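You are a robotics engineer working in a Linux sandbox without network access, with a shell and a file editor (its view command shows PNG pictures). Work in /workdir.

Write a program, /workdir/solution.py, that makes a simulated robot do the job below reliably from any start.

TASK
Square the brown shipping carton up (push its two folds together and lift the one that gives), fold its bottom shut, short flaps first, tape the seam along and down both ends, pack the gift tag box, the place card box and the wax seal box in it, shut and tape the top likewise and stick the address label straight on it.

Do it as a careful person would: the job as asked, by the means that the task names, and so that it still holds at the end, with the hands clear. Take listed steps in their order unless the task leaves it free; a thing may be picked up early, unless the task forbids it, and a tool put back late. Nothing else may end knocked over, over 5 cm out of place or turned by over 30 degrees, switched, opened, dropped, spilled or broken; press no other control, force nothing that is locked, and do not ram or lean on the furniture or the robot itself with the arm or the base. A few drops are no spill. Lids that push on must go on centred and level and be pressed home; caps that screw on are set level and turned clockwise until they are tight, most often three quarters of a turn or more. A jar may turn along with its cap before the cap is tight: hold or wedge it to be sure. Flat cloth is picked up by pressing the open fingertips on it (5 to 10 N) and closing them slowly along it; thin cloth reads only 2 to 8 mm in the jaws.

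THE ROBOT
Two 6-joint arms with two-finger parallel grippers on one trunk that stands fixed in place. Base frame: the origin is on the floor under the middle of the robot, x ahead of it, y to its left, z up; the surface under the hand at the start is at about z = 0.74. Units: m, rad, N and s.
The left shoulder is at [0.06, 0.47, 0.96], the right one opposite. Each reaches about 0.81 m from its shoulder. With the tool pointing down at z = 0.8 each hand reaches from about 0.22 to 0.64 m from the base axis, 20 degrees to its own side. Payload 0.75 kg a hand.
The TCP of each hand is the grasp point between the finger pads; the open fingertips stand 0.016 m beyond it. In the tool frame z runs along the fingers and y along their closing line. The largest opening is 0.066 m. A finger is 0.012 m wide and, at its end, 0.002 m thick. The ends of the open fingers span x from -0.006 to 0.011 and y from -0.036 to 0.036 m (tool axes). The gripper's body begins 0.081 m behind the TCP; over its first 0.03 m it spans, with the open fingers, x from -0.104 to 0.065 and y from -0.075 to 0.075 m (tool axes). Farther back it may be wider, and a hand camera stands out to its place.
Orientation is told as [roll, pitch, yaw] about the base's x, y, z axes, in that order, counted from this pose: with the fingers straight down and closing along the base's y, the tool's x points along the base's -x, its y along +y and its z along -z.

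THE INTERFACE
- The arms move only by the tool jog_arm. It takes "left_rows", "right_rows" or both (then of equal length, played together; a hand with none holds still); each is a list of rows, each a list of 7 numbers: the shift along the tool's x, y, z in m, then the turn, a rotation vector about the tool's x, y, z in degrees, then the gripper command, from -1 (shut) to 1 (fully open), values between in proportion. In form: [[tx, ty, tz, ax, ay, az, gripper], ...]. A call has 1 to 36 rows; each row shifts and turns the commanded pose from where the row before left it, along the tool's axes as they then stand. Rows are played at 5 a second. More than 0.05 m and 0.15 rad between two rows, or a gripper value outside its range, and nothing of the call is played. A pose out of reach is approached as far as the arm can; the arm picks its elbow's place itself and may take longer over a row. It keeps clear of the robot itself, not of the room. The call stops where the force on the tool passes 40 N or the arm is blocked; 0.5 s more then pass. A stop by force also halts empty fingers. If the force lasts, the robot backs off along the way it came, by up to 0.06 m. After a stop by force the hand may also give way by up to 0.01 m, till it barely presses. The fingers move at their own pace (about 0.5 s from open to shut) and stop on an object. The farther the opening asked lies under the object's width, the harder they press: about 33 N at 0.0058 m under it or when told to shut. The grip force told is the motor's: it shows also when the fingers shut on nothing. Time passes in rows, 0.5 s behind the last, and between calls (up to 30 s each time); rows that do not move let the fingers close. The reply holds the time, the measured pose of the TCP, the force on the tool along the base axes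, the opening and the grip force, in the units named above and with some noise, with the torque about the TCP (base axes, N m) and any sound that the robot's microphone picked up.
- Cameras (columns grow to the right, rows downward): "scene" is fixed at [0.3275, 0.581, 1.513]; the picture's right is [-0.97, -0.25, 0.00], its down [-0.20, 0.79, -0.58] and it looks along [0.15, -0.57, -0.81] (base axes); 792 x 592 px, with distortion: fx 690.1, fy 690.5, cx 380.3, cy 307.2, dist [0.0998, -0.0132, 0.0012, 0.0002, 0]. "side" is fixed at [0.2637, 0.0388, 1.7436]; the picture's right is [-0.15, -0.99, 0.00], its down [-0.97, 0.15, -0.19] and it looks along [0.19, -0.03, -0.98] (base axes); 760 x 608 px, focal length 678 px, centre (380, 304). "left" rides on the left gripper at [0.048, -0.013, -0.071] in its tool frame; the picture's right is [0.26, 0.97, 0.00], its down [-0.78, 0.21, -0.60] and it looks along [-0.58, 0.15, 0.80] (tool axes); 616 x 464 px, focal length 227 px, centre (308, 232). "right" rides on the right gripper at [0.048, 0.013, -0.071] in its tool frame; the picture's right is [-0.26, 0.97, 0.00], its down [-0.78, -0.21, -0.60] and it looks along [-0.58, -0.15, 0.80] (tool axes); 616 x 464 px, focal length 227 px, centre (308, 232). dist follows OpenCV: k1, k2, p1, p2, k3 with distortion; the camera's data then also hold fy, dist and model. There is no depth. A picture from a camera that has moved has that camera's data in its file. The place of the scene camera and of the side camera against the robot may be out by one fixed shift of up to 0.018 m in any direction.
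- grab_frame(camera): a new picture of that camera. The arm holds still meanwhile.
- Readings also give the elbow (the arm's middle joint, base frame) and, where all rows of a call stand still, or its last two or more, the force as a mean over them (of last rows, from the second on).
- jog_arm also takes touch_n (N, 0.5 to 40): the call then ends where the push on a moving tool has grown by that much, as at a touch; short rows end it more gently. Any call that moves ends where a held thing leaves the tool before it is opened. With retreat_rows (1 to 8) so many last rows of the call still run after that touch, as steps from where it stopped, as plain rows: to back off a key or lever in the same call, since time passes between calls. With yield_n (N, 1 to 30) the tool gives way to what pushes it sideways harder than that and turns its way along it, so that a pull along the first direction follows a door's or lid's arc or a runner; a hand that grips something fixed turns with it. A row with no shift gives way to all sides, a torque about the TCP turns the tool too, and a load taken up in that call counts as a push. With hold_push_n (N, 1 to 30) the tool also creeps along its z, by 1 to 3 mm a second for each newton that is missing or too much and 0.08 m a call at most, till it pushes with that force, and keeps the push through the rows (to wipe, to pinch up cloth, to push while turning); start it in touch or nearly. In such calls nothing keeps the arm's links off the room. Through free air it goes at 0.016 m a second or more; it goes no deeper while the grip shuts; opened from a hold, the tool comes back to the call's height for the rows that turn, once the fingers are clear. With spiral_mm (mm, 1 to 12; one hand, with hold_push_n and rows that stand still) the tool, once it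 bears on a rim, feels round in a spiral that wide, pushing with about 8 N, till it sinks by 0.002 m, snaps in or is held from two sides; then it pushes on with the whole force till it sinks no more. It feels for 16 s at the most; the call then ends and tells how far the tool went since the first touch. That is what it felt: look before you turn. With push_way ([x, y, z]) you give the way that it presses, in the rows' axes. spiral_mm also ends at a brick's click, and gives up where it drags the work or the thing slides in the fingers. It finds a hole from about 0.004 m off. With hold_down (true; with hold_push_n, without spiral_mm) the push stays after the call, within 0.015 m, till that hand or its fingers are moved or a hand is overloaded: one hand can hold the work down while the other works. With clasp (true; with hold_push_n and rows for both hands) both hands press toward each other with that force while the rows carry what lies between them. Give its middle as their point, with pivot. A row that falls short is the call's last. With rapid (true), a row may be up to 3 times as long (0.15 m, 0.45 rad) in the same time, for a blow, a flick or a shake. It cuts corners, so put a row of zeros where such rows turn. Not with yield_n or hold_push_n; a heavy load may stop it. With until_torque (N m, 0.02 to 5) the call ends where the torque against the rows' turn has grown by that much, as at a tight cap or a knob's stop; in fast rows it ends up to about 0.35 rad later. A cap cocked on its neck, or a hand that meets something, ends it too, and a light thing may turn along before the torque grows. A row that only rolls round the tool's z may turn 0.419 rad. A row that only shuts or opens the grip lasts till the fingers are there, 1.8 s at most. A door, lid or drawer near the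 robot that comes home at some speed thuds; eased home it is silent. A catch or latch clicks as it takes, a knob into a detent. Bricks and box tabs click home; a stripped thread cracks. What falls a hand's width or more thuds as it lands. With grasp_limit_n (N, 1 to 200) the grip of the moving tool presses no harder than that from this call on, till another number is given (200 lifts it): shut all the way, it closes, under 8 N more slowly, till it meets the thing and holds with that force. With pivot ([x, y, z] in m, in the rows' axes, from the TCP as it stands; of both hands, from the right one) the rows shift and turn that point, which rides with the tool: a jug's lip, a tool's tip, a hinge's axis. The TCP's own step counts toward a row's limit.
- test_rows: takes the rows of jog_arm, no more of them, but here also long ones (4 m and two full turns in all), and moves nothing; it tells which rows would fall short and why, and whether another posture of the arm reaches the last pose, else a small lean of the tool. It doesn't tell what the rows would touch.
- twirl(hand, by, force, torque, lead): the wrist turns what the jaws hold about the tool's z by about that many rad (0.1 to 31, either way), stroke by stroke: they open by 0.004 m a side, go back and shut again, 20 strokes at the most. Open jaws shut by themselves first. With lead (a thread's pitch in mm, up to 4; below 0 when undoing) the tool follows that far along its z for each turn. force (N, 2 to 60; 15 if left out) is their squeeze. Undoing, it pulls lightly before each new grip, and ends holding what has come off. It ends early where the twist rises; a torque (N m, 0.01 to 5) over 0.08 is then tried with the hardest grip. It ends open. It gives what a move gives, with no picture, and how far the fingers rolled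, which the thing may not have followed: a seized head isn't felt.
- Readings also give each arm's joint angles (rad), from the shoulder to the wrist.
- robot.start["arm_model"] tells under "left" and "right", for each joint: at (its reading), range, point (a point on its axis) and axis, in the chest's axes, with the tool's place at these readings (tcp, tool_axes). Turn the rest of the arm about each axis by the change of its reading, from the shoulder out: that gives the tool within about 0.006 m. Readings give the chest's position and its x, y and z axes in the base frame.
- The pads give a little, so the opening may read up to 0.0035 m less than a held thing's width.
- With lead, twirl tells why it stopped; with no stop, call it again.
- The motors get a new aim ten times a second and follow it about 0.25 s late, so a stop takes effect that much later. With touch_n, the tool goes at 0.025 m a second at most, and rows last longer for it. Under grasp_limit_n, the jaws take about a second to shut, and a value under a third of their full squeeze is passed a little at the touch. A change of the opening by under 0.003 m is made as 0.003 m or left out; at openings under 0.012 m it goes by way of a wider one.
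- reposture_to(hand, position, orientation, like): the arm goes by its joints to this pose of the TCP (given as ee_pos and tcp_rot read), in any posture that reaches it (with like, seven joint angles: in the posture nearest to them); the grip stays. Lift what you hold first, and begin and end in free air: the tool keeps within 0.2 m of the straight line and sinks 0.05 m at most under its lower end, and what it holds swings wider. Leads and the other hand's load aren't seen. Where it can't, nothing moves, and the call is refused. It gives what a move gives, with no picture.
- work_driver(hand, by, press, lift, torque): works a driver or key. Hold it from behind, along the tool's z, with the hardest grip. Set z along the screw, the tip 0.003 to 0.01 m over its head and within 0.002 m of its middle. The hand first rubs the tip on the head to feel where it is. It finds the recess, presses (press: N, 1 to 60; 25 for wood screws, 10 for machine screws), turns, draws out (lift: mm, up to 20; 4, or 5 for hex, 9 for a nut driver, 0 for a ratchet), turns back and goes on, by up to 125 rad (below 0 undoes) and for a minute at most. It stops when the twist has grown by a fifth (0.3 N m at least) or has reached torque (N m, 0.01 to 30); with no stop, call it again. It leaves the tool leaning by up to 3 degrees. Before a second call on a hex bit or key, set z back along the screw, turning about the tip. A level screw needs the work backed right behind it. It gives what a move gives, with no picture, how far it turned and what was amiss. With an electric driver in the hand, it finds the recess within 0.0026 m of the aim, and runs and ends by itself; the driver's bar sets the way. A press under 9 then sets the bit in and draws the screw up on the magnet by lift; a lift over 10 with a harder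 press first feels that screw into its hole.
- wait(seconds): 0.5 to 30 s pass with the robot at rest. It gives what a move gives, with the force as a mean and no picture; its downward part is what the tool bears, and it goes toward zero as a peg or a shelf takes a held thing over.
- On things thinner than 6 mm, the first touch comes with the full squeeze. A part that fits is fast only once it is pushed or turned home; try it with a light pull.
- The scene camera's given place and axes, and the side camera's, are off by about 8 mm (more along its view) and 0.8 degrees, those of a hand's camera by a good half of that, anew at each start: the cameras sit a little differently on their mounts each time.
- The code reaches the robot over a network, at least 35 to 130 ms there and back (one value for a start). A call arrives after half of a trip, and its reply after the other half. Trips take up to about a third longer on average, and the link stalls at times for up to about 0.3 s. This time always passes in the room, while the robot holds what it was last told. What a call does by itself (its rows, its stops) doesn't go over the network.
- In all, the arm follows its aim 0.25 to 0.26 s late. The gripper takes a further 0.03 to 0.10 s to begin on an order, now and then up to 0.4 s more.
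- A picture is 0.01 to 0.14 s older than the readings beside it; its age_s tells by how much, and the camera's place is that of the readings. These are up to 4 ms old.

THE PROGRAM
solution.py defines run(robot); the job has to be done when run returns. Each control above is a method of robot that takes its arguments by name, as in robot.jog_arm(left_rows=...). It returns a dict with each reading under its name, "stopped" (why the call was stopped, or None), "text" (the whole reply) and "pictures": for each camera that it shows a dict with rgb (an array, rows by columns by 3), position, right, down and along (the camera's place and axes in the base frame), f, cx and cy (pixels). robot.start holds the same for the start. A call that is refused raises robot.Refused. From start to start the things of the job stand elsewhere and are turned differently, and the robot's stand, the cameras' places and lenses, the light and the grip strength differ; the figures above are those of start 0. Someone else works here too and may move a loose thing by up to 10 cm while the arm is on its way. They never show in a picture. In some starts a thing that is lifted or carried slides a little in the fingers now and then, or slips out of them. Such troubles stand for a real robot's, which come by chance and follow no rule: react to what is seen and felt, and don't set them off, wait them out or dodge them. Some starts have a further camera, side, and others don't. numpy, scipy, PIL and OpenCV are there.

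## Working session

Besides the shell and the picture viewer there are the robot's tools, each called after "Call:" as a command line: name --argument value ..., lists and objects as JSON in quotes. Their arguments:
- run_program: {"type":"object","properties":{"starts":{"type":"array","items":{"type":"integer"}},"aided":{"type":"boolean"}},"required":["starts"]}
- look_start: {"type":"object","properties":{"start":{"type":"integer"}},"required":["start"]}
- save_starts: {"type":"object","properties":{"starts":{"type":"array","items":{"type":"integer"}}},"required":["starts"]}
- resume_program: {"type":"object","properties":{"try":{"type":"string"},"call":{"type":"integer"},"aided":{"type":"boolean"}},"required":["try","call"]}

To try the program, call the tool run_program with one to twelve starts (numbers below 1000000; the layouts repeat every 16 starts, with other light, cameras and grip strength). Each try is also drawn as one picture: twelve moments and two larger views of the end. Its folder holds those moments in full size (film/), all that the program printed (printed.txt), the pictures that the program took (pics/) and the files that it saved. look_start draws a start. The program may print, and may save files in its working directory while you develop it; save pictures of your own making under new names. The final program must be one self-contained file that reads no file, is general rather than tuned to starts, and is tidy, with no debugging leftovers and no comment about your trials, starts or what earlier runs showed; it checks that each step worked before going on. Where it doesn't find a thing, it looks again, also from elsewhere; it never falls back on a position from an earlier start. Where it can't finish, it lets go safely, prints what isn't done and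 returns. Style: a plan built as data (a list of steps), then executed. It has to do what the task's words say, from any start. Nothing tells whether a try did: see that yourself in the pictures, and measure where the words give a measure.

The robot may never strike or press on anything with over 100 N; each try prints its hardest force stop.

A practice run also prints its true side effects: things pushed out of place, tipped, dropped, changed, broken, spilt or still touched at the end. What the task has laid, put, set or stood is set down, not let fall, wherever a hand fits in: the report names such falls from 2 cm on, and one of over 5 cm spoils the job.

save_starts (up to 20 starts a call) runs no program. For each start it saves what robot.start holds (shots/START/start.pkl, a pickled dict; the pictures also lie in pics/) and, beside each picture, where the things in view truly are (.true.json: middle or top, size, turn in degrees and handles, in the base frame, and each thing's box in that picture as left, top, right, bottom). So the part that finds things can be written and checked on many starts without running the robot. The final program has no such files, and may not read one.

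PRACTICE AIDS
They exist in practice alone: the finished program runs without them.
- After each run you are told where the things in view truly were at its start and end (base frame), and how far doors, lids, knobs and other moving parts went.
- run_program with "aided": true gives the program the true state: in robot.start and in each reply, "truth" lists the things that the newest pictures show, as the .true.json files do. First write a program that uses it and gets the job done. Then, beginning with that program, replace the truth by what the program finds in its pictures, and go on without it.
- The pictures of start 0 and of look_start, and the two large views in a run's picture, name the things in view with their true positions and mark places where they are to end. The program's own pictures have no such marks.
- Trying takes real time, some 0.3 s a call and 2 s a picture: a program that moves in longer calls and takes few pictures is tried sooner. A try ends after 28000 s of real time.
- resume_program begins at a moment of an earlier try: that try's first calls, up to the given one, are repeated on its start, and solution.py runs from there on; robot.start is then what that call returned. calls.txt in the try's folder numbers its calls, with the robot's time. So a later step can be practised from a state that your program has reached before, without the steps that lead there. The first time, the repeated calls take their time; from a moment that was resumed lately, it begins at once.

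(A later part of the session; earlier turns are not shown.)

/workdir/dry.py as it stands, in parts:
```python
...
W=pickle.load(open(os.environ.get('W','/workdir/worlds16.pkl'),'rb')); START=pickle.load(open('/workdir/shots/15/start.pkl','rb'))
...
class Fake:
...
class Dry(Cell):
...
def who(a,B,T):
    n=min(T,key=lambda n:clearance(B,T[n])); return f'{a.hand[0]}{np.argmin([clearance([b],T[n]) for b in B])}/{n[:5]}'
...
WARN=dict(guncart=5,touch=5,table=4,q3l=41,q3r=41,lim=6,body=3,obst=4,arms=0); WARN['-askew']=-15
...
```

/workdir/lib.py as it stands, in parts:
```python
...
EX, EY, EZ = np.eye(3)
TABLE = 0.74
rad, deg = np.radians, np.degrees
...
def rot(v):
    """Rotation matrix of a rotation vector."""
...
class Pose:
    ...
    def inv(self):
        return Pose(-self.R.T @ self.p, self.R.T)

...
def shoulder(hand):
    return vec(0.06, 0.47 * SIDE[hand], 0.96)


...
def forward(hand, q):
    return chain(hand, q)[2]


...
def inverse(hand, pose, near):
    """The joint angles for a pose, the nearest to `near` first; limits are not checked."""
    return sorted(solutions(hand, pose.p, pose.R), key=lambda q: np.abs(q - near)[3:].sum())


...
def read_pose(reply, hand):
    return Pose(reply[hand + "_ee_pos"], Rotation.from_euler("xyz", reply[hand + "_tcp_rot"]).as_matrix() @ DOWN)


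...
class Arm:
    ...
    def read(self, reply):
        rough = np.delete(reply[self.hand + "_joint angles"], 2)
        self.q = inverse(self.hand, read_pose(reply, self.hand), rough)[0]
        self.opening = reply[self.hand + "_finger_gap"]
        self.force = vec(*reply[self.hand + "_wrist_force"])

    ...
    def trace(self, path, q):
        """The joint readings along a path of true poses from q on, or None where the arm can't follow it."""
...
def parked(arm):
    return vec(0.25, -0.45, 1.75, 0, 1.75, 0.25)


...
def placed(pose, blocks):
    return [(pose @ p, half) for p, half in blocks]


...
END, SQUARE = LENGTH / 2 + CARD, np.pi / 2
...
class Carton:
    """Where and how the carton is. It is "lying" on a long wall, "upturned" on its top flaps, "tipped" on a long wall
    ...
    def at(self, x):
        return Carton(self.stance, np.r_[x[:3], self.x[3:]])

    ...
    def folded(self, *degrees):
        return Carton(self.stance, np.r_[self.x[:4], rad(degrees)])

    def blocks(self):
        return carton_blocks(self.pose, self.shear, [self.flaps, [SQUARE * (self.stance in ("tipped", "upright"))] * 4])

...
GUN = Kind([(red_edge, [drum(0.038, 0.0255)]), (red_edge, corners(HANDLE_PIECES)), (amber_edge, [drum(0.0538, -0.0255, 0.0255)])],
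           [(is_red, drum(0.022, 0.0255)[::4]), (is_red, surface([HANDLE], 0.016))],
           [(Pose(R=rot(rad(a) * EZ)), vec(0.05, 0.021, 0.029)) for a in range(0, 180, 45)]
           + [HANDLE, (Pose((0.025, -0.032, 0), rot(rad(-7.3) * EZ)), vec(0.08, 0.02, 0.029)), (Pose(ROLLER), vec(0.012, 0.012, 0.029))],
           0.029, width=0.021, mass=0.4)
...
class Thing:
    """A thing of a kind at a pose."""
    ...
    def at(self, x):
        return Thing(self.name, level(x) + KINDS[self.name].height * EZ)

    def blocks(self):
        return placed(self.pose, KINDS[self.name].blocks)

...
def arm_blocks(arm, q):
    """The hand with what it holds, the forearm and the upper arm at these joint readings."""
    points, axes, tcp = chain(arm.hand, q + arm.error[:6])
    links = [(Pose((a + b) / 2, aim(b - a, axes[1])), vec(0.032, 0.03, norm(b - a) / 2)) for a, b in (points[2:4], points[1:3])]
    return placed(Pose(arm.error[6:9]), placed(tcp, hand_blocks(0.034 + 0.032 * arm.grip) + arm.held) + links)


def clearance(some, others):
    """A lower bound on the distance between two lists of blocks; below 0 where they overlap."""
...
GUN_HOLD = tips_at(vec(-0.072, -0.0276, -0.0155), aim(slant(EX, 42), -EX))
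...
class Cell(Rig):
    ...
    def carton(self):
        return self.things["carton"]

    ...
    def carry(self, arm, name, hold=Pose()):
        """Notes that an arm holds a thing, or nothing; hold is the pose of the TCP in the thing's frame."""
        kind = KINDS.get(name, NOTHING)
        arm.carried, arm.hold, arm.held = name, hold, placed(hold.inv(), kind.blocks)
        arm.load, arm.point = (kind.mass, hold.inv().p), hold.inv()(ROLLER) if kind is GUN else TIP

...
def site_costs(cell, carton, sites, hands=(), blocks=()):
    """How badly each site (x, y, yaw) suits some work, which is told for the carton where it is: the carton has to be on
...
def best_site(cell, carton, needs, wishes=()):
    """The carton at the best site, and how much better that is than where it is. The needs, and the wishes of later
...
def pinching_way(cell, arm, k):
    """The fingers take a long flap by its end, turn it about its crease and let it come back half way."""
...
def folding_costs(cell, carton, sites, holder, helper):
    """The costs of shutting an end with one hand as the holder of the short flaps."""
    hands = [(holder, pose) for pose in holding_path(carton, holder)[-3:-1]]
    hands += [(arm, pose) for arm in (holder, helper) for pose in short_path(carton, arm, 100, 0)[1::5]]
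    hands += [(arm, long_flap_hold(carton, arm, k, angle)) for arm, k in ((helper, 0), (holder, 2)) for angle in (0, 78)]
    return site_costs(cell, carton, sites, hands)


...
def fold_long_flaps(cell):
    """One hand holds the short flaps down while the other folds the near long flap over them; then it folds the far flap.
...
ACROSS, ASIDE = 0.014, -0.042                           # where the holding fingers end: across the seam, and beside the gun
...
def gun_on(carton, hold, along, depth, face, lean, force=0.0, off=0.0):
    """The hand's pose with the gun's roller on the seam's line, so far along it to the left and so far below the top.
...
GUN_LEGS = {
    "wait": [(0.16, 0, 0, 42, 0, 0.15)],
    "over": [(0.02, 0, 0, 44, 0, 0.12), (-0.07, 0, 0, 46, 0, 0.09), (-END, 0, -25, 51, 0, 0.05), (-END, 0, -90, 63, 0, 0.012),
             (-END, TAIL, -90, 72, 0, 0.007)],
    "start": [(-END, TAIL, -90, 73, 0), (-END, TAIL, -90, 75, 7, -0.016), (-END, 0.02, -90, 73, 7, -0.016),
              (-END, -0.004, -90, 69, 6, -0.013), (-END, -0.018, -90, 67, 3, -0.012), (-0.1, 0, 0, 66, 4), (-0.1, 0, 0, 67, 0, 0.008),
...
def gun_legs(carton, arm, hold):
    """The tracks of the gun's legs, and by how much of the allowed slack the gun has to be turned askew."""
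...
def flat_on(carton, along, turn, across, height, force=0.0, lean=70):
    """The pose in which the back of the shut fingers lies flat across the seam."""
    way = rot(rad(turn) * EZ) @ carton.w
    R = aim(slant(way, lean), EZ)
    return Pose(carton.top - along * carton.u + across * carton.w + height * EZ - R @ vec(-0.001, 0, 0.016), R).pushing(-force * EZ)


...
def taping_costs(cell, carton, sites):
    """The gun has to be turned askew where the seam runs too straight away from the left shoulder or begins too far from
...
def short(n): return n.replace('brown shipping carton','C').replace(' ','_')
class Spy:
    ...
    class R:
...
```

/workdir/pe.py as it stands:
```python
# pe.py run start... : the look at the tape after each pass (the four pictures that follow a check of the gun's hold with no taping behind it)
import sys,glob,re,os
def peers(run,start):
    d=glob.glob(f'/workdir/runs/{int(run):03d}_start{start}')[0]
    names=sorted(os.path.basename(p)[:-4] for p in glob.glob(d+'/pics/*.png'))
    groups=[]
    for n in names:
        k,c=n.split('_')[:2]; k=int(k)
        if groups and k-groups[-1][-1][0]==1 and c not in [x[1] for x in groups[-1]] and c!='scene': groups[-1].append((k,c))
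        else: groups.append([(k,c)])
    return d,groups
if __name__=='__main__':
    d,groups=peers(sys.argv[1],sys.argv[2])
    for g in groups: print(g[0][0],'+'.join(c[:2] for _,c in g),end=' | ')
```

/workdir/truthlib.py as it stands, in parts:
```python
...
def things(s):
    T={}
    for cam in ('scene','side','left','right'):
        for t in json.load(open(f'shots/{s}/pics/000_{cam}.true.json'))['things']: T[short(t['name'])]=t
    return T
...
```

View /workdir/shots.png

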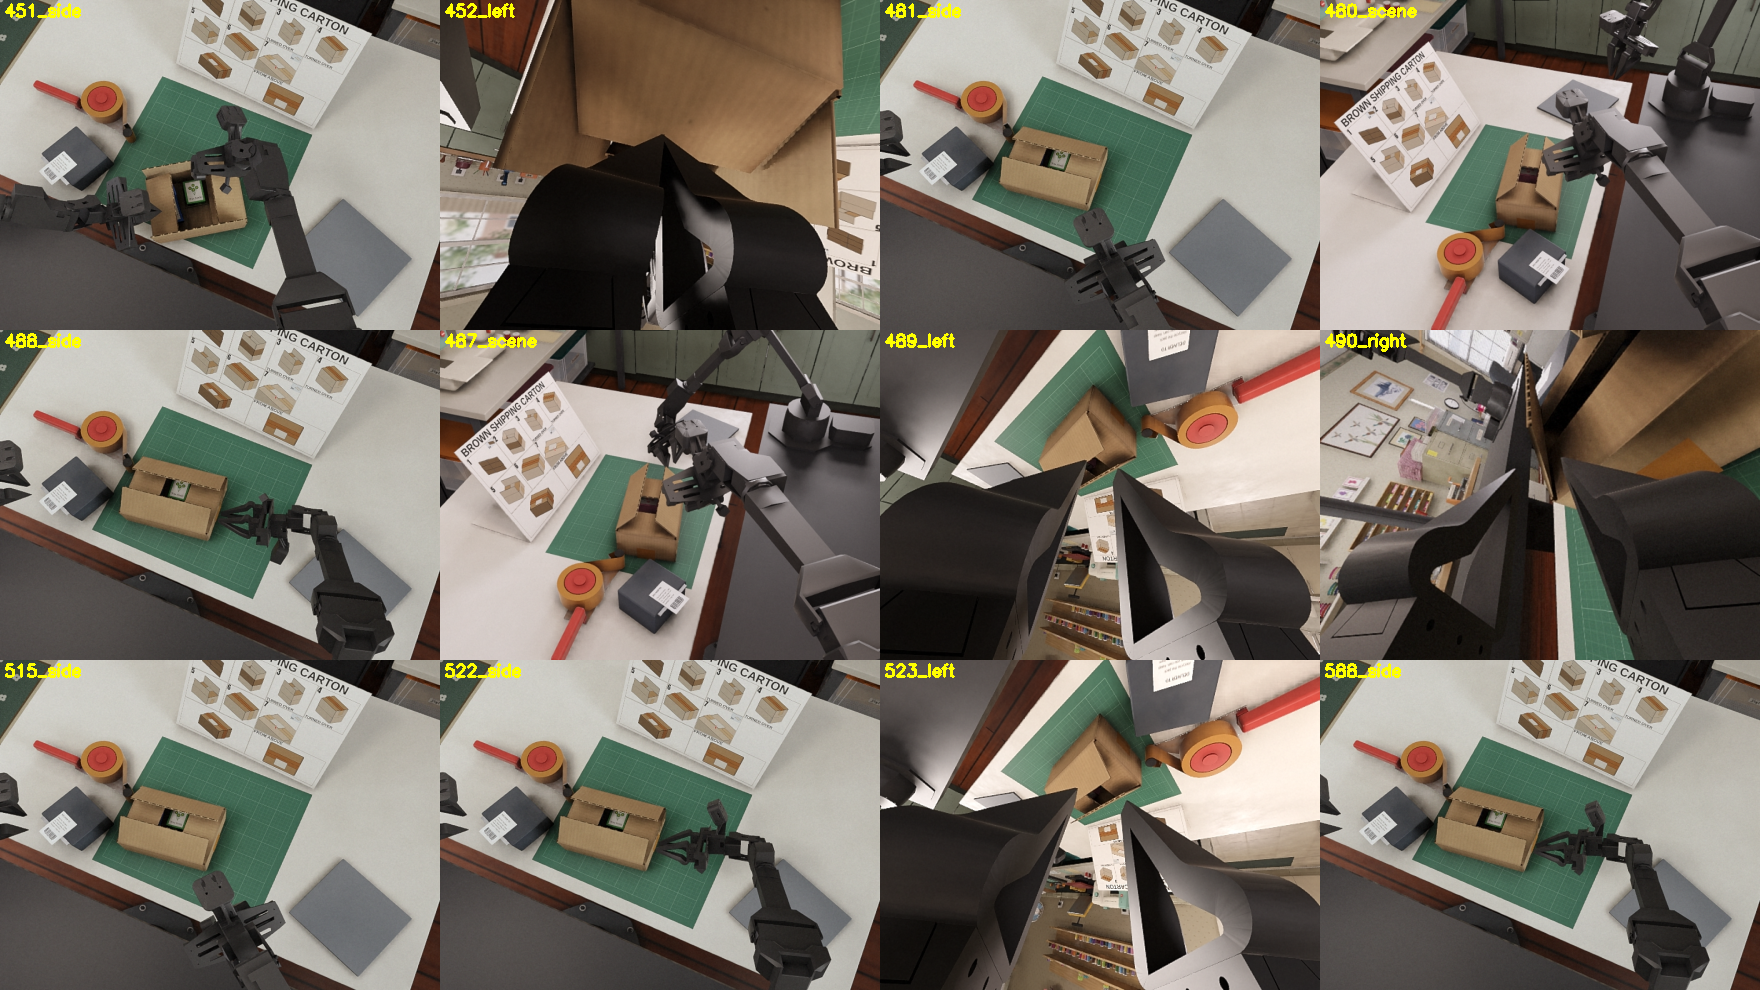

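```bash
cd /workdir && cat > vf.py <<'EOF'
# vf.py run:start ... : for each try the last look at the bottom's tape, the packed carton, the last look at the top's tape, and the label
import sys,cv2,numpy as np
from pe import peers
rows=[]; W=int(1920/6)
for a in sys.argv[1:]:
    run,start=a.split(':'); d,G=peers(run,start); kinds=['+'.join(c[:2] for _,c in g if c!='side') for g in G]
    singles=[k for k,t in enumerate(kinds) if t=='ri' and G[k][0][0]>100]
    looks=[k+1 for k,t in enumerate(kinds) if t=='sc+ri' and k>3 and kinds[k-3]=='sc+ri' and kinds[k-1]==kinds[k-2]=='sc+le+ri' and G[k][0][0]-G[k-1][0][0]>15 and not singles[0]-2<=k<=singles[-1]]
    b=[k for k in looks if k<singles[0]][-1]; t=[k for k in looks if k>singles[-1]][-1]
    pick=lambda k,c:[f'{n:03d}_{m}' for n,m in G[k] if m==c][0]
    names=[pick(b,'left'),pick(b,'right'),pick(singles[-1],'right'),pick(t,'left'),pick(t,'right'),pick(len(G)-1,'left')]
    ims=[]
    for j,n in enumerate(names):
        im=cv2.imread(f'{d}/pics/{n}.png'); im=im[:300,110:510] if j in (0,1,3,4) else im
        im=cv2.resize(im,(W,W*3//4),interpolation=cv2.INTER_AREA); cv2.putText(im,f'{start} {n}',(4,16),0,0.55,(0,255,255),2); ims.append(im)
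    rows.append(np.hstack(ims))
cv2.imwrite('shots.png',np.vstack(rows))
EOF
python3 vf.py 103:212 104:213 104:214 104:215 104:217 104:218 && cp shots.png shots_a.png && python3 vf.py 104:219 104:220 104:221 104:222 104:223 && cp shots.png shots_b.png
```

```text
(no output)
```

View /workdir/shots_a.png

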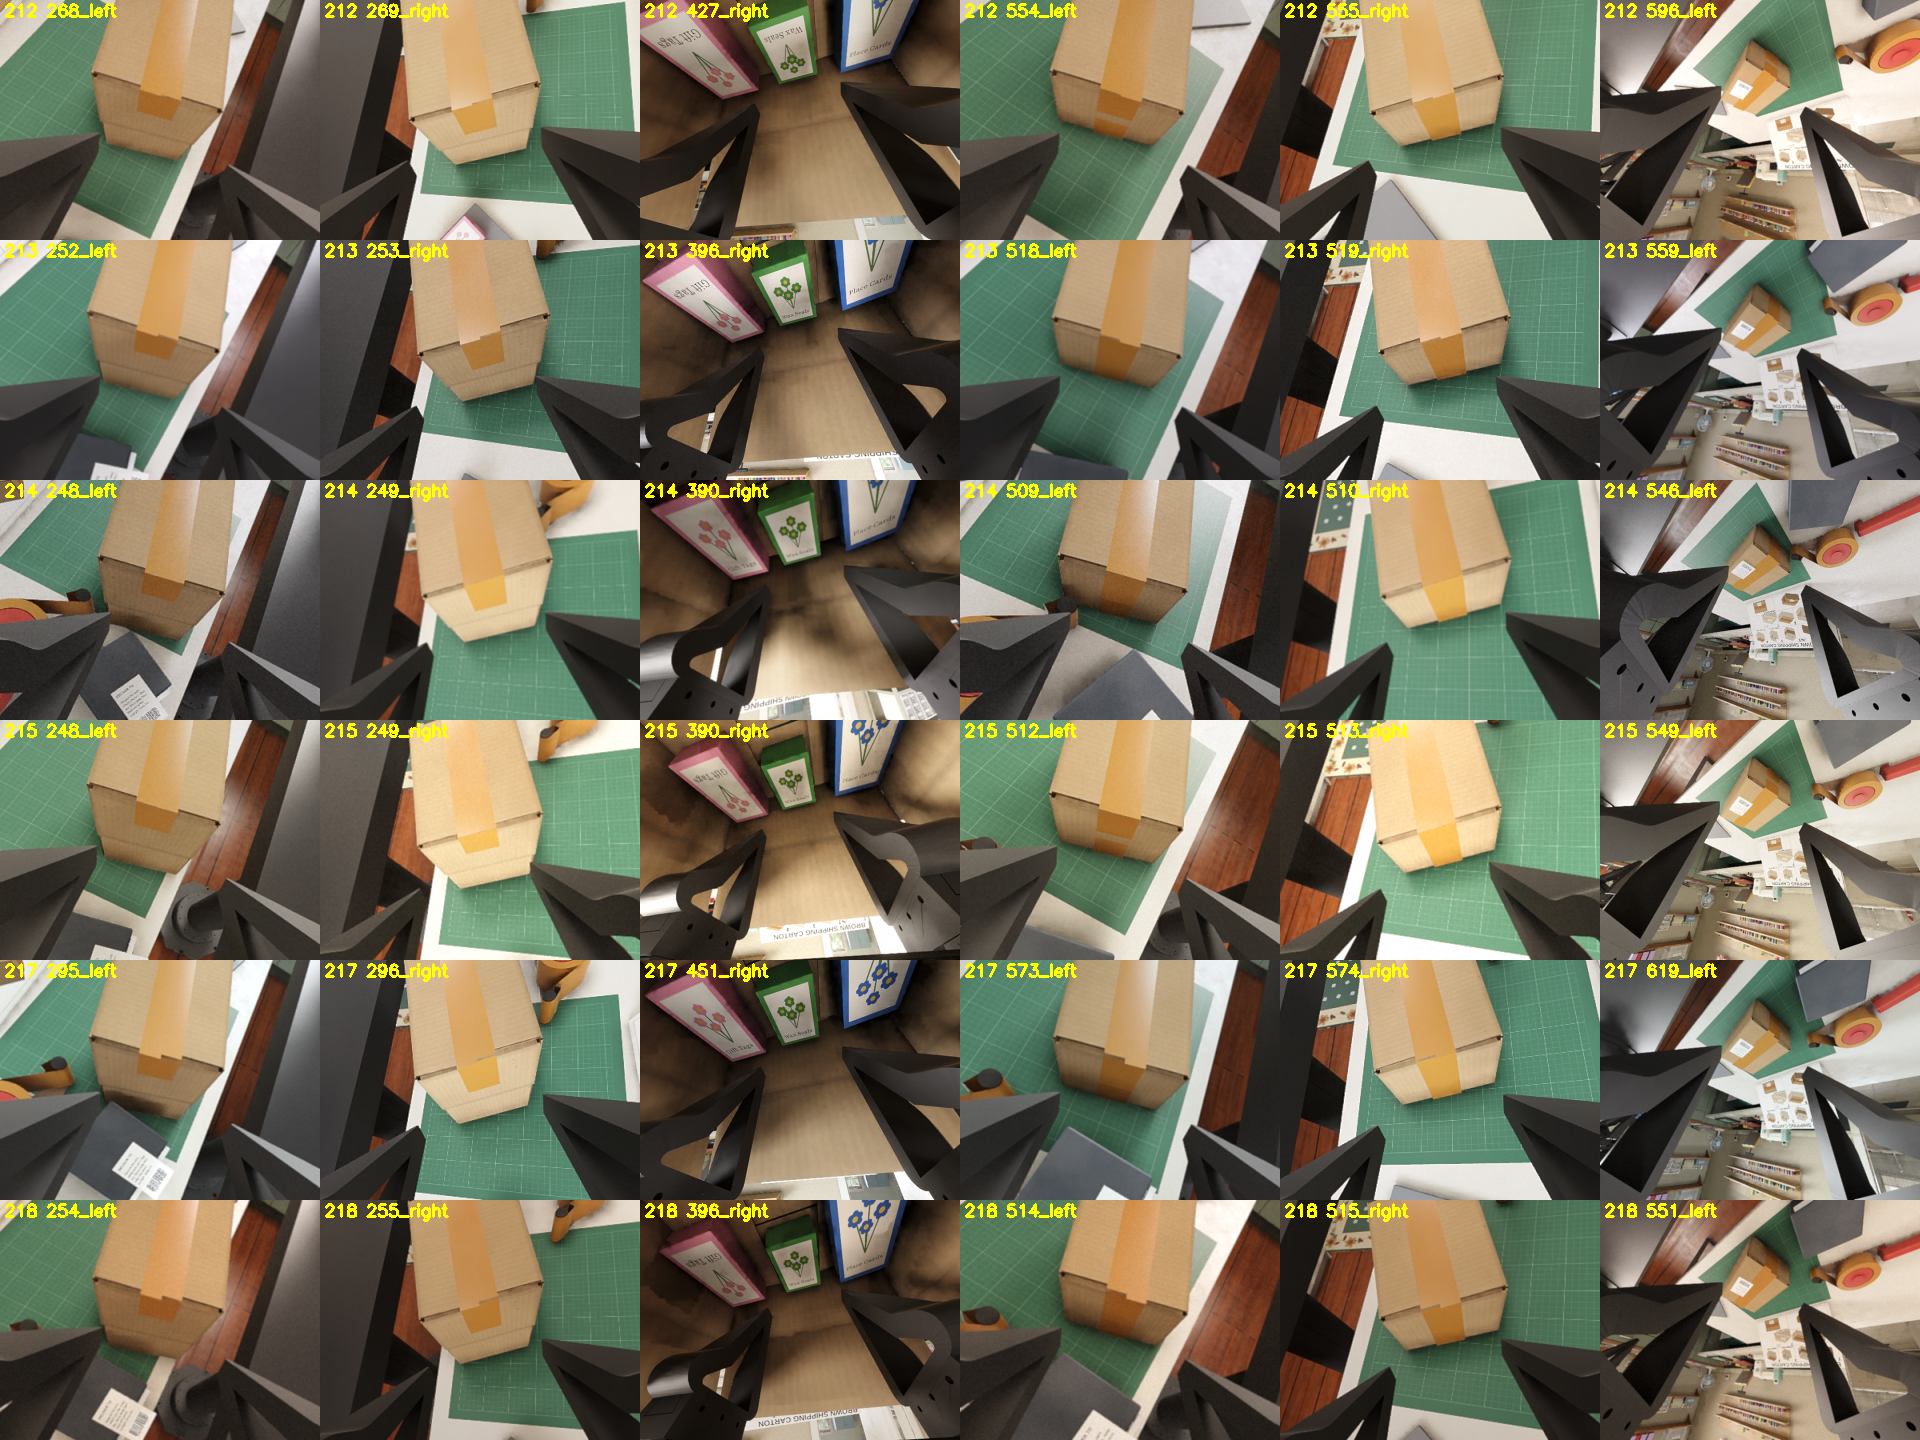

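View /workdir/shots_b.png

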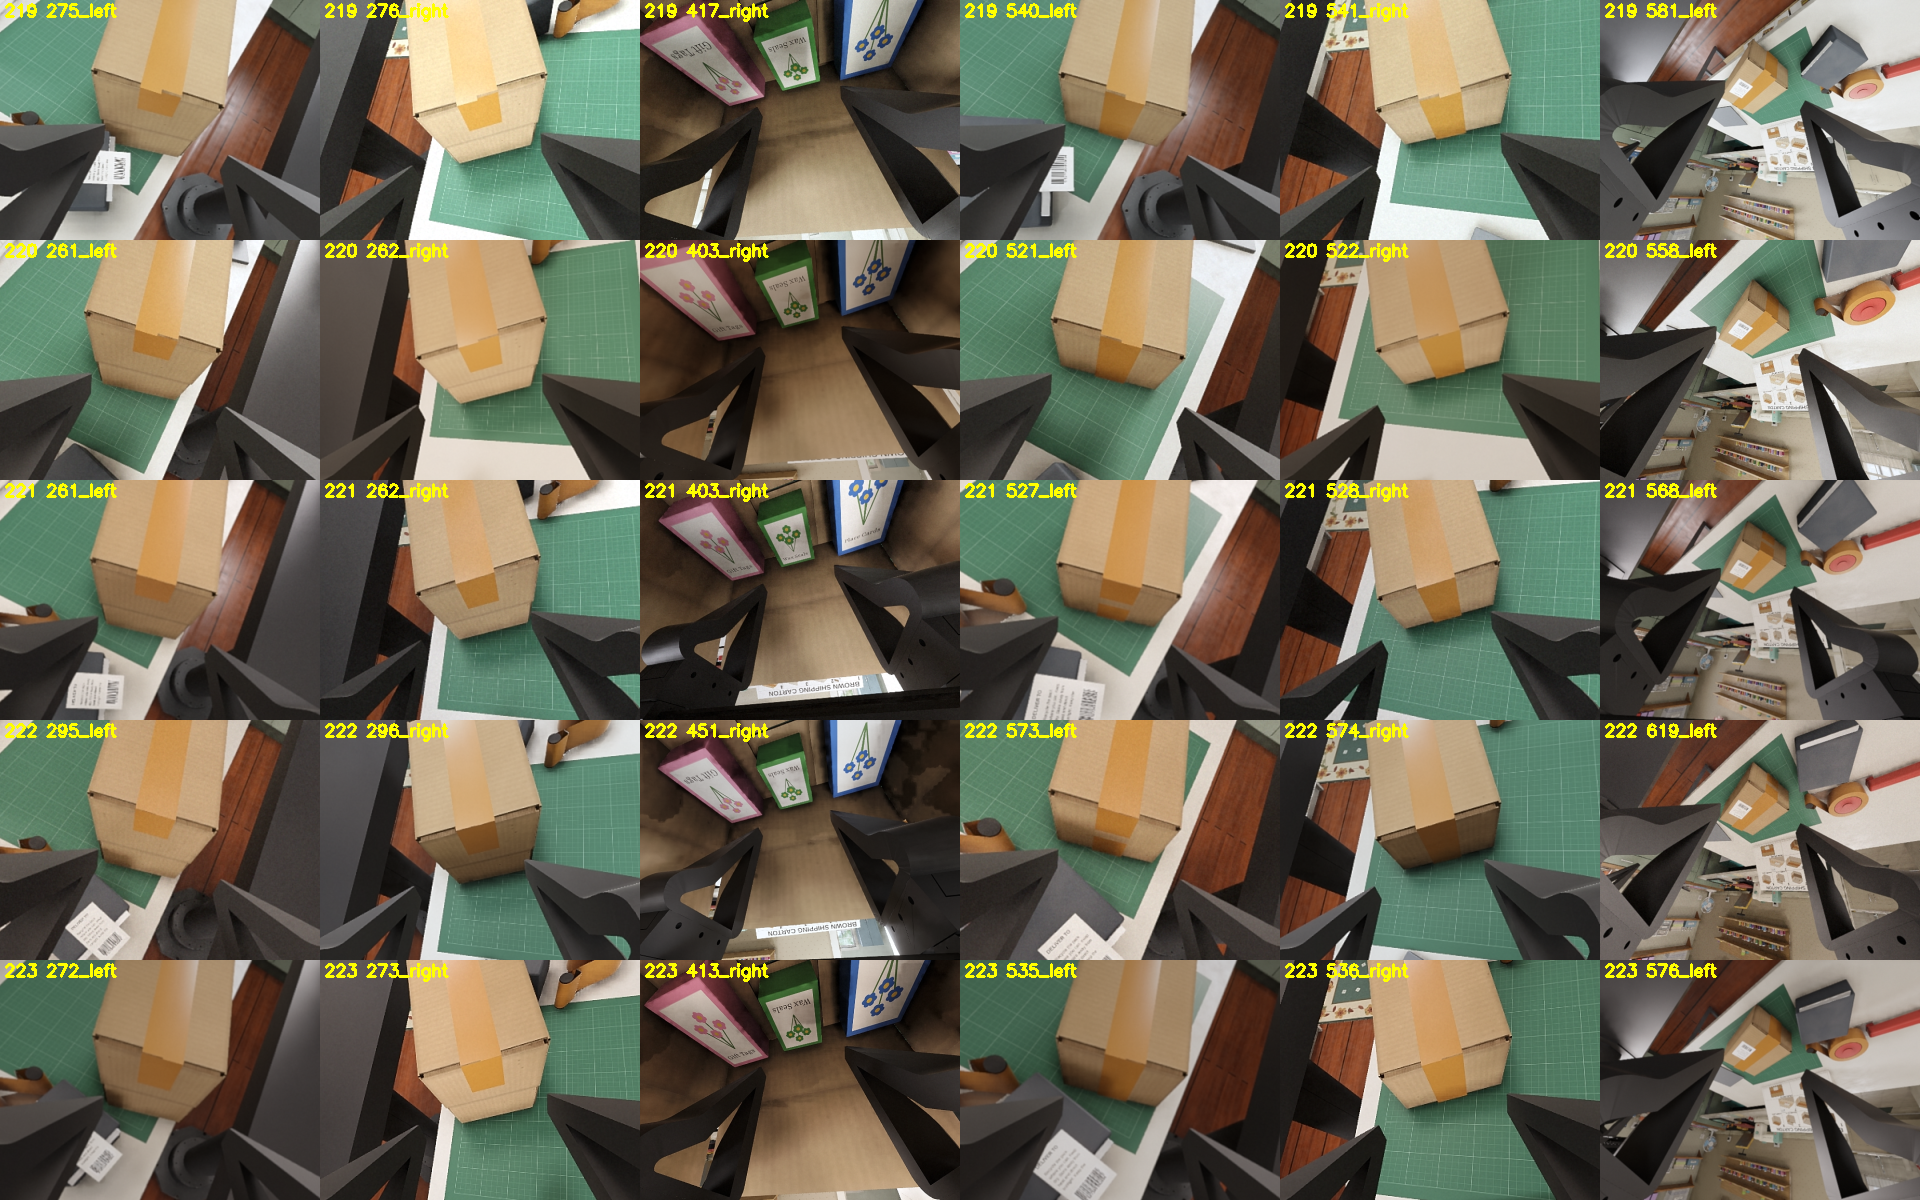

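```bash
cd /workdir && cat src/[a-y]_*.py src/z_dev.py > lib.py && cat > t216.py <<'EOF'
from dry import *
import dry as D
w=W[8]; print({k:np.round(v,3) for k,v in w.items()})
def mk(x):
    robot=Fake(); robot.width=0; cell=robot.cell=CELL[0]=Dry(robot); cell.mat=w['mat']; cell.pics=0; cell.target=None
    for a in cell.arms.values(): a.aim=a.q=parked(a); a.command=forward(a.hand,a.aim)
    cell.things={n:Thing(n).at(v) for n,v in w.items() if n in('tape gun','label feeder')}
    cell.things['carton']=Carton('upright',np.r_[x[:2],rad(x[2]),SQUARE]).folded(42,88,42,88); cell.low={}; cell.who={}; cell.tags=[]
    return cell
for x in ((0.411,-0.008,-82),(0.43,-0.02,-80),(0.42,-0.015,-80)):
    cell=mk(np.array(x)); c=cell.carton; site,gain=best_site(cell,c,[taping_costs])
    print(x,'cost',taping_costs(cell,c,c.x[None,:3]),'best',np.round(site.x[:2],3),deg(site.x[2]),'gain',round(gain,2),'gun room',round(1e3*clearance(c.blocks(),cell.things['tape gun'].blocks())),'feeder',round(1e3*clearance(c.blocks(),cell.things['label feeder'].blocks())))
    arms=(cell.left,cell.right); print('  roles',[folding_costs(cell,c,c.x[None,:3],*p) for p in (arms,arms[::-1])])
    for arm in arms:
        for k in (0,2):
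            way=pinching_way(cell,arm,k)
            if way.path:
                T=arm.trace(way.path,way.q); B=[arm_blocks(arm,q) for q in T]
                print('  ',arm.hand,k,'choice',way.choice,'ease',round(way.ease,2),{n:[round(1e3*clearance(b,t.blocks())) for b in B[::2]] for n,t in cell.things.items() if n!='carton'})
    try: fold_long_flaps(cell)
    except Trouble as e: print(e)
    print('  ',{n:(round(v),cell.who.get(n)) for n,v in cell.low.items() if v<WARN[n]},np.round(cell.carton.x[:2],3),deg(cell.carton.x[2]))
EOF
OMP_NUM_THREADS=1 python3 t216.py; grep -n "best_site\|--- 1[4-6]\|spot upright" runs/102_start200/out.txt | sed -n '8,40p' | cut -c1-170
```

```text
{'mat': array([ 0.452, -0.068,  0.74 ]), 'tape gun': array([ 0.514,  0.244, -1.538]), 'label feeder': array([ 0.329,  0.221, -1.937]), 'gift tag box': array([ 0.434, -0.431, -1.937]), 'place card box': array([ 0.373, -0.562, -1.937]), 'wax seal box': array([ 0.329, -0.468, -1.937]), 'carton': array([ 0.408, -0.042, -1.431,  0.035,  0.   ,  0.   ,  0.   ,  0.   ])}
(0.411, -0.008, -82) cost [7.4337] best [ 0.425 -0.018] -80.0 gain 4.44 gun room 17 feeder 50
  roles [array([5.716]), array([4.6004])]
   left 0 choice 0 ease -0.02 {'tape gun': [83, 48, 36, 22, 5, 1, 25], 'label feeder': [48, 20, 12, 5, -2, -7, 7]}
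   left 2 choice 4 ease -0.4 {'tape gun': [53, 20, 15, 12, 11, 8, 12], 'label feeder': [13, -1, -8, -16, -24, -18, -14]}
   right 0 choice 2 ease 0.27 {'tape gun': [275, 220, 213, 213, 213, 213, 213], 'label feeder': [289, 238, 237, 237, 237, 237, 237]}
   right 2 choice 0 ease 0.28 {'tape gun': [270, 213, 211, 210, 209, 208, 210], 'label feeder': [277, 236, 236, 236, 236, 236, 236]}
   {'obst': (-7, '[l8/label move:1916]')} [ 0.425 -0.018] -80.0
(0.43, -0.02, -80) cost [3.4537] best [ 0.425 -0.018] -80.0 gain 0.5 gun room 29 feeder 66
  roles [array([14.5292]), array([10.1596])]
   left 0 choice 2 ease -0.09 {'tape gun': [64, 39, 28, 15, 1, 2, 18], 'label feeder': [35, 13, 7, 0, -6, -10, 1]}
   left 2 choice 0 ease -0.11 {'tape gun': [85, 41, 35, 28, 22, 15, 30], 'label feeder': [48, 13, 2, -6, -11, -8, -4]}
   right 0 choice 4 ease 0.26 {'tape gun': [287, 236, 233, 227, 227, 227, 229], 'label feeder': [304, 257, 256, 256, 255, 255, 256]}
   right 2 choice 0 ease 0.28 {'tape gun': [281, 225, 223, 222, 221, 220, 222], 'label feeder': [293, 252, 252, 252, 252, 252, 252]}
   {'obst': (-10, '[l8/label move:1916]')} [ 0.43 -0.02] -80.0
(0.42, -0.015, -80) cost [2.7853] best [ 0.42  -0.015] -80.0 gain 0.0 gun room 22 feeder 59
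  roles [array([7.5123]), array([5.3303])]
   left 0 choice 0 ease 0.02 {'tape gun': [76, 46, 34, 20, 4, -4, 23], 'label feeder': [48, 25, 17, 9, 3, -3, 11]}
   left 2 choice 4 ease -0.28 {'tape gun': [51, 16, 14, 12, 11, 5, 12], 'label feeder': [13, 3, -4, -13, -18, -12, -11]}
   right 0 choice 4 ease 0.26 {'tape gun': [282, 231, 228, 222, 222, 222, 224], 'label feeder': [296, 250, 249, 248, 248, 247, 248]}
   right 2 choice 0 ease 0.28 {'tape gun': [276, 220, 218, 217, 216, 215, 217], 'label feeder': [286, 245, 245, 245, 245, 245, 245]}
   {'obst': (-6, '[l8/tape  move:1938]')} [ 0.42  -0.015] -80.0
56:[280]   spot upright [ 0.3482 -0.0859] [-53.9  87.   -1.7  -2.5   1.5   3.5] s=0.68 d=[-1.  2.]
61:[309]   spot upright [ 0.3474 -0.0868] [-54.1  87.2  -3.3  -2.6   1.4   3.2] s=0.68 d=[-1. -1.]
64:[323]   spot upright [ 0.3473 -0.0866] [-54.1  87.3  -4.5  -2.5   1.2   3.5] s=0.65 d=[-0.  0.]
69:[353]   spot upright [ 0.3456 -0.083 ] [-53.5  87.   -3.7  -2.9   1.4   3.7] s=0.65 d=[-2.  4.]
71:--- 14 fold the top's short flaps [call 360 t=545.9]
72:[369]   spot upright [ 0.3476 -0.085 ] [-53.9  87.5   1.6   0.7   1.7   1.3] s=0.77 d=[ 2. -2.]
73:[379]   spot upright [ 0.3483 -0.0881] [-53.   87.7   0.1  50.7  -0.1  50.6] s=0.77 d=[ 1. -3.]
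74:--- 15 fold the top's long flaps [call 379 t=570.7]
75:[388]   spot upright [ 0.3487 -0.088 ] [-53.1  87.6   0.6  45.8  -0.8  49.1] s=0.73 d=[0. 0.]
76:[407]   best_site [ 0.419 -0.018] -80 gain 162.7
77:[417]   spot upright [ 0.4153 -0.0162] [-81.7  87.3  46.6  88.   43.   88. ] s=0.81 d=[-4.  2.]
78:--- 16 tape the top [call 417 t=640.9]
79:[417]   best_site [0.419 0.01 ] -75 gain 4.0
80:[424]   spot upright [ 0.4153 -0.0169] [-81.6  87.2  45.2  88.   42.4  88. ] s=0.84 d=[ 0. -1.]
81:[438]   best_site [0.419 0.01 ] -75 gain 3.8
82:[448]   spot upright [0.4182 0.0121] [-76.3  87.4  41.9  88.   45.6  88. ] s=0.79 d=[-1.  2.]
86:[472]   spot upright [0.4182 0.011 ] [-76.3  88.2  41.9  88.   46.1  88. ] s=0.83 d=[ 0. -1.]
93:[516]   spot upright [0.4164 0.0115] [-76.3  87.9  89.8  90.   89.5  90. ] s=0.68 d=[-1.  1.]
96:[521]   spot upright [0.4163 0.012 ] [-76.   87.1  89.8  90.   89.5  90. ] s=0.78 d=[-0.  1.]
101:[550]   spot upright [0.4164 0.011 ] [-75.9  88.   89.8  90.   89.4  90. ] s=0.77 d=[ 0. -1.]
108:[594]   spot upright [0.4161 0.0143] [-75.7  87.8  89.9  90.   89.6  90. ] s=0.67 d=[-2.  2.]
111:[599]   spot upright [0.416  0.0149] [-75.4  87.   89.8  90.   89.6  90. ] s=0.78 d=[-0.  1.]
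116:[628]   spot upright [0.4161 0.0138] [-75.4  88.1  89.8  90.   89.6  90. ] s=0.80 d=[ 0. -1.]
124:[668]   spot upright [0.414  0.0195] [-75.1  88.   89.8  90.   89.6  90. ] s=0.67 d=[-3.  4.]
130:[699]   spot upright [0.4145 0.0188] [-74.6  87.6  89.8  90.   89.7  90. ] s=0.59 d=[ 0. -1.]
132:[714]   spot upright [0.4134 0.0222] [-75.1  87.   89.7  90.   89.7  90. ] s=0.79 d=[-1.  3.]
```

```bash
cd /workdir && cat > t216b.py <<'EOF'
exec(open('t216.py').read().split('for x in')[0])
def parts(cell,c):
    sites=c.x[None,:3]; x,y=(sites[:,:2]-shoulder('left')[:2]).T
    distance,across,height=np.hypot(x,y),deg(np.arctan2(y,x)-sites[:,2]),c.top[2]-TABLE
    askew=np.max([30*distance+8.7*height-0.09*across-14.8,0.24*(across-19),19.5-30*distance-18*height],0)
    gun=[gun_on(c,GUN_HOLD,*GUN_LEGS[leg][k])@GUN_HOLD.inv() for leg,k in (("over",-1),("cut",0),("away",0))]
    B=[b for p in gun for b in placed(p,GUN.blocks)]
    hands=[(cell.right,flat_on(c,0.035,0,a,0)) for a in (ACROSS,ASIDE)]
    legs,worst=gun_legs(c,cell.left,GUN_HOLD); cell.carry(cell.left,'tape gun',GUN_HOLD)
    A=[arm_blocks(cell.left,q) for leg in legs.values() for q,_ in leg]; cell.carry(cell.left,None)
    return dict(askew=np.round(askew,2),true_askew=round(worst,2),cost_askew=np.round(0.4*askew**3,2),hands=np.round(site_costs(cell,c.folded(90,90,90,90),sites,hands),2),all=np.round(site_costs(cell,c.folded(90,90,90,90),sites,hands,B),2),
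      **{n[:5]:round(1e3*clearance(B,t.blocks())) for n,t in cell.things.items() if n!='carton'},path_feeder=round(1e3*min(clearance(a,cell.things['label feeder'].blocks()) for a in A)))
for x in ((0.411,-0.008,-82),(0.42,-0.015,-80),(0.405,0.012,-76),(0.40,0.02,-75),(0.40,0.0,-78),(0.39,0.01,-76)):
    cell=mk(np.array(x)); print(x,parts(cell,cell.carton))
EOF
OMP_NUM_THREADS=1 python3 t216b.py | tail -6 | sed 's/array//g'
cat > t200.py <<'EOF'
from lib import *
import sys
L=pickle.load(open(f'runs/{sys.argv[1]}/log.pkl','rb')); T={}
for e in L:
    for t in e['rep'].get('truth',[]): T[short(t['name'])]=t
    if any(int(a)<=e['n']<=int(b) for a,b in zip(sys.argv[2::2],sys.argv[3::2])) and e['name']=='jog_arm':
        C=T['C']; R=rot(rad(C['yaw'])*EZ); r=e['rep']; g=T['red_tape_gun']; A=e['arms']['left']
        q=inverse('left',read_pose(r,'left'),np.delete(r['left_joint angles'],2))[0]
        print(e['n'],e['hands'],'C',C['centre'][:2],C['yaw'],'gunyaw',round(g['yaw']-C['yaw']),'FL',np.round(R.T@r['left_wrist_force']),'FR',np.round(R.T@r['right_wrist_force']),'gap',r['left_finger_gap'],'dq',np.round(deg(q-A['aim']),1),r.get('heard','')[:40])
EOF
python3 t200.py 102_start200 482 495 638 647
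```

```text
(0.411, -0.008, -82) {'askew': ([2.23]), 'true_askew': np.float64(1.67), 'cost_askew': ([4.43]), 'hands': ([3.]), 'all': ([3.]), 'tape ': 25, 'label': 1, 'path_feeder': 2}
(0.42, -0.015, -80) {'askew': ([1.82]), 'true_askew': np.float64(1.74), 'cost_askew': ([2.41]), 'hands': ([0.36]), 'all': ([0.37]), 'tape ': 21, 'label': 10, 'path_feeder': 12}
(0.405, 0.012, -76) {'askew': ([1.16]), 'true_askew': np.float64(1.09), 'cost_askew': ([0.62]), 'hands': ([11.14]), 'all': ([11.14]), 'tape ': 39, 'label': -18, 'path_feeder': -18}
(0.4, 0.02, -75) {'askew': ([0.96]), 'true_askew': np.float64(0.86), 'cost_askew': ([0.35]), 'hands': ([17.29]), 'all': ([17.29]), 'tape ': 45, 'label': -27, 'path_feeder': -27}
(0.4, 0.0, -78) {'askew': ([1.28]), 'true_askew': np.float64(1.23), 'cost_askew': ([0.83]), 'hands': ([17.29]), 'all': ([17.29]), 'tape ': 42, 'label': -8, 'path_feeder': -8}
(0.39, 0.01, -76) {'askew': ([1.06]), 'true_askew': np.float64(0.98), 'cost_askew': ([0.47]), 'hands': ([33.76]), 'all': ([33.76]), 'tape ': 54, 'label': -20, 'path_feeder': -20}
482 ['left'] C [0.496, 0.016] -76.0 gunyaw -8 FL [17.  2.  6.] FR [ 2. -2. 18.] gap 0.0221 dq [-0.3 -0.3  0.2  0.  -0.2  1.1] rip
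483 ['right'] C [0.496, 0.016] -76.0 gunyaw -8 FL [14.  1.  5.] FR [ 5. -4. 16.] gap 0.0221 dq [-0.3 -0.5  0.4  0.2 -0.2  0.6] 
484 ['left'] C [0.496, 0.016] -76.0 gunyaw -4 FL [ 8.  2. -2.] FR [ 6. -6. 17.] gap 0.0219 dq [-0.3 -0.2  0.2 -0.   0.2  0.3] rip, rip, rip
485 ['left'] C [0.496, 0.016] -76.0 gunyaw -2 FL [1. 0. 3.] FR [ 5. -6. 16.] gap 0.0219 dq [ 0.1  0.2  0.2 -0.  -0.3 -0.4] 
486 ['left'] C [0.496, 0.016] -76.0 gunyaw -6 FL [-11.  -1.   5.] FR [ 6. -6. 17.] gap 0.0224 dq [-0.3  0.3  0.4  0.2 -0.1 -0.9] 
487 ['left'] C [0.496, 0.016] -76.0 gunyaw -8 FL [-10.  -5.   1.] FR [ 5. -6. 18.] gap 0.023 dq [-0.6  0.3  0.4 -0.  -0.1 -1.1] 
488 ['left'] C [0.496, 0.016] -76.0 gunyaw -8 FL [-13.  -2.   2.] FR [ 5. -5. 17.] gap 0.0238 dq [-0.9  0.4  0.5  0.1  0.3 -1. ] 
489 ['left'] C [0.497, 0.016] -76.0 gunyaw -9 FL [-12.   2. -10.] FR [ 4. -5. 16.] gap 0.024 dq [-1.7  0.4  0.2  0.3 -0.5 -1.1] 
490 ['left'] C [0.498, 0.015] -76.0 gunyaw -11 FL [-5.  2.  7.] FR [ 4. -4. 17.] gap 0.0254 dq [-0.8  0.2  0.2  0.2  0.8 -1.4] 
491 ['left'] C [0.498, 0.015] -76.0 gunyaw -6 FL [  1.  -0. -15.] FR [ 4. -5. 16.] gap 0.0243 dq [ 0.3 -0.2  0.1 -0.6 -0.3  1.2] 
492 ['left'] C [0.498, 0.015] -76.0 gunyaw -6 FL [  2.  -0. -14.] FR [ 4. -5. 17.] gap 0.0243 dq [ 0.9 -0.1 -0.2 -0.1 -0.   1.3] 
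493 ['left'] C [0.498, 0.015] -76.0 gunyaw -7 FL [  2.   1. -12.] FR [ 4. -4. 16.] gap 0.0243 dq [ 0.8 -0.1 -0.2 -0.7 -0.1  2.1] 
494 ['left'] C [0.498, 0.015] -76.0 gunyaw -8 FL [-3. -1. -6.] FR [ 4. -4. 16.] gap 0.0243 dq [ 1.  -0.2 -0.2  0.2 -0.   1.5] 
495 ['left'] C [0.498, 0.015] -76.0 gunyaw -8 FL [-7. -2. -3.] FR [ 4. -4. 18.] gap 0.0243 dq [ 0.8  0.1 -0.1 -0.5 -0.   2.3] 
638 ['left'] C [0.494, 0.025] -75.0 gunyaw -8 FL [12.  2.  6.] FR [ 1. -1. 18.] gap 0.0221 dq [-0.2 -0.6  0.4  0.4 -0.4  0.5] 
639 ['right'] C [0.494, 0.025] -75.0 gunyaw -9 FL [6. 0. 2.] FR [ 5. -5. 17.] gap 0.0221 dq [-0.2 -0.5  0.1  0.5  0.1 -0.1] rip
640 ['left'] C [0.494, 0.025] -75.0 gunyaw -3 FL [5. 2. 2.] FR [ 6. -5. 17.] gap 0.0219 dq [-0.7 -0.  -0.1 -0.   0.4 -0.3] rip, rip, rip
641 ['left'] C [0.494, 0.025] -75.0 gunyaw -2 FL [2. 0. 2.] FR [ 4. -5. 17.] gap 0.0219 dq [-0.7  0.3  0.1 -0.8 -0.5 -0.7] 
642 ['left'] C [0.494, 0.025] -75.0 gunyaw -5 FL [-9. -4.  1.] FR [ 5. -6. 17.] gap 0.0227 dq [-0.8  0.4  0.1  0.1 -0.1 -1.7] rip
643 ['left'] C [0.494, 0.024] -75.0 gunyaw -8 FL [-6.  1.  7.] FR [ 7. -6. 19.] gap 0.0232 dq [-1.2  0.2  0.2 -0.4  0.7 -0.1] 
644 ['left'] C [0.495, 0.024] -75.0 gunyaw -7 FL [  1.   1. -15.] FR [ 7. -8. 19.] gap 0.0232 dq [-0.2 -0.  -0.1 -0.7 -0.3  0.4] 
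645 ['left'] C [0.495, 0.024] -75.0 gunyaw -6 FL [ -0.   1. -13.] FR [ 7. -6. 20.] gap 0.0232 dq [ 0.1  0.3  0.  -0.9  0.4  1.2] 
646 ['left'] C [0.495, 0.024] -75.0 gunyaw -8 FL [ -0.  -1. -12.] FR [ 7. -7. 19.] gap 0.0232 dq [ 0.3  0.1 -0.2  0.  -0.1  0.5] 
647 ['left'] C [0.495, 0.024] -75.0 gunyaw -8 FL [-5. -0. -6.] FR [ 6. -7. 19.] gap 0.0232 dq [ 0.3  0.   0.  -0.1  0.   1. ] 
```

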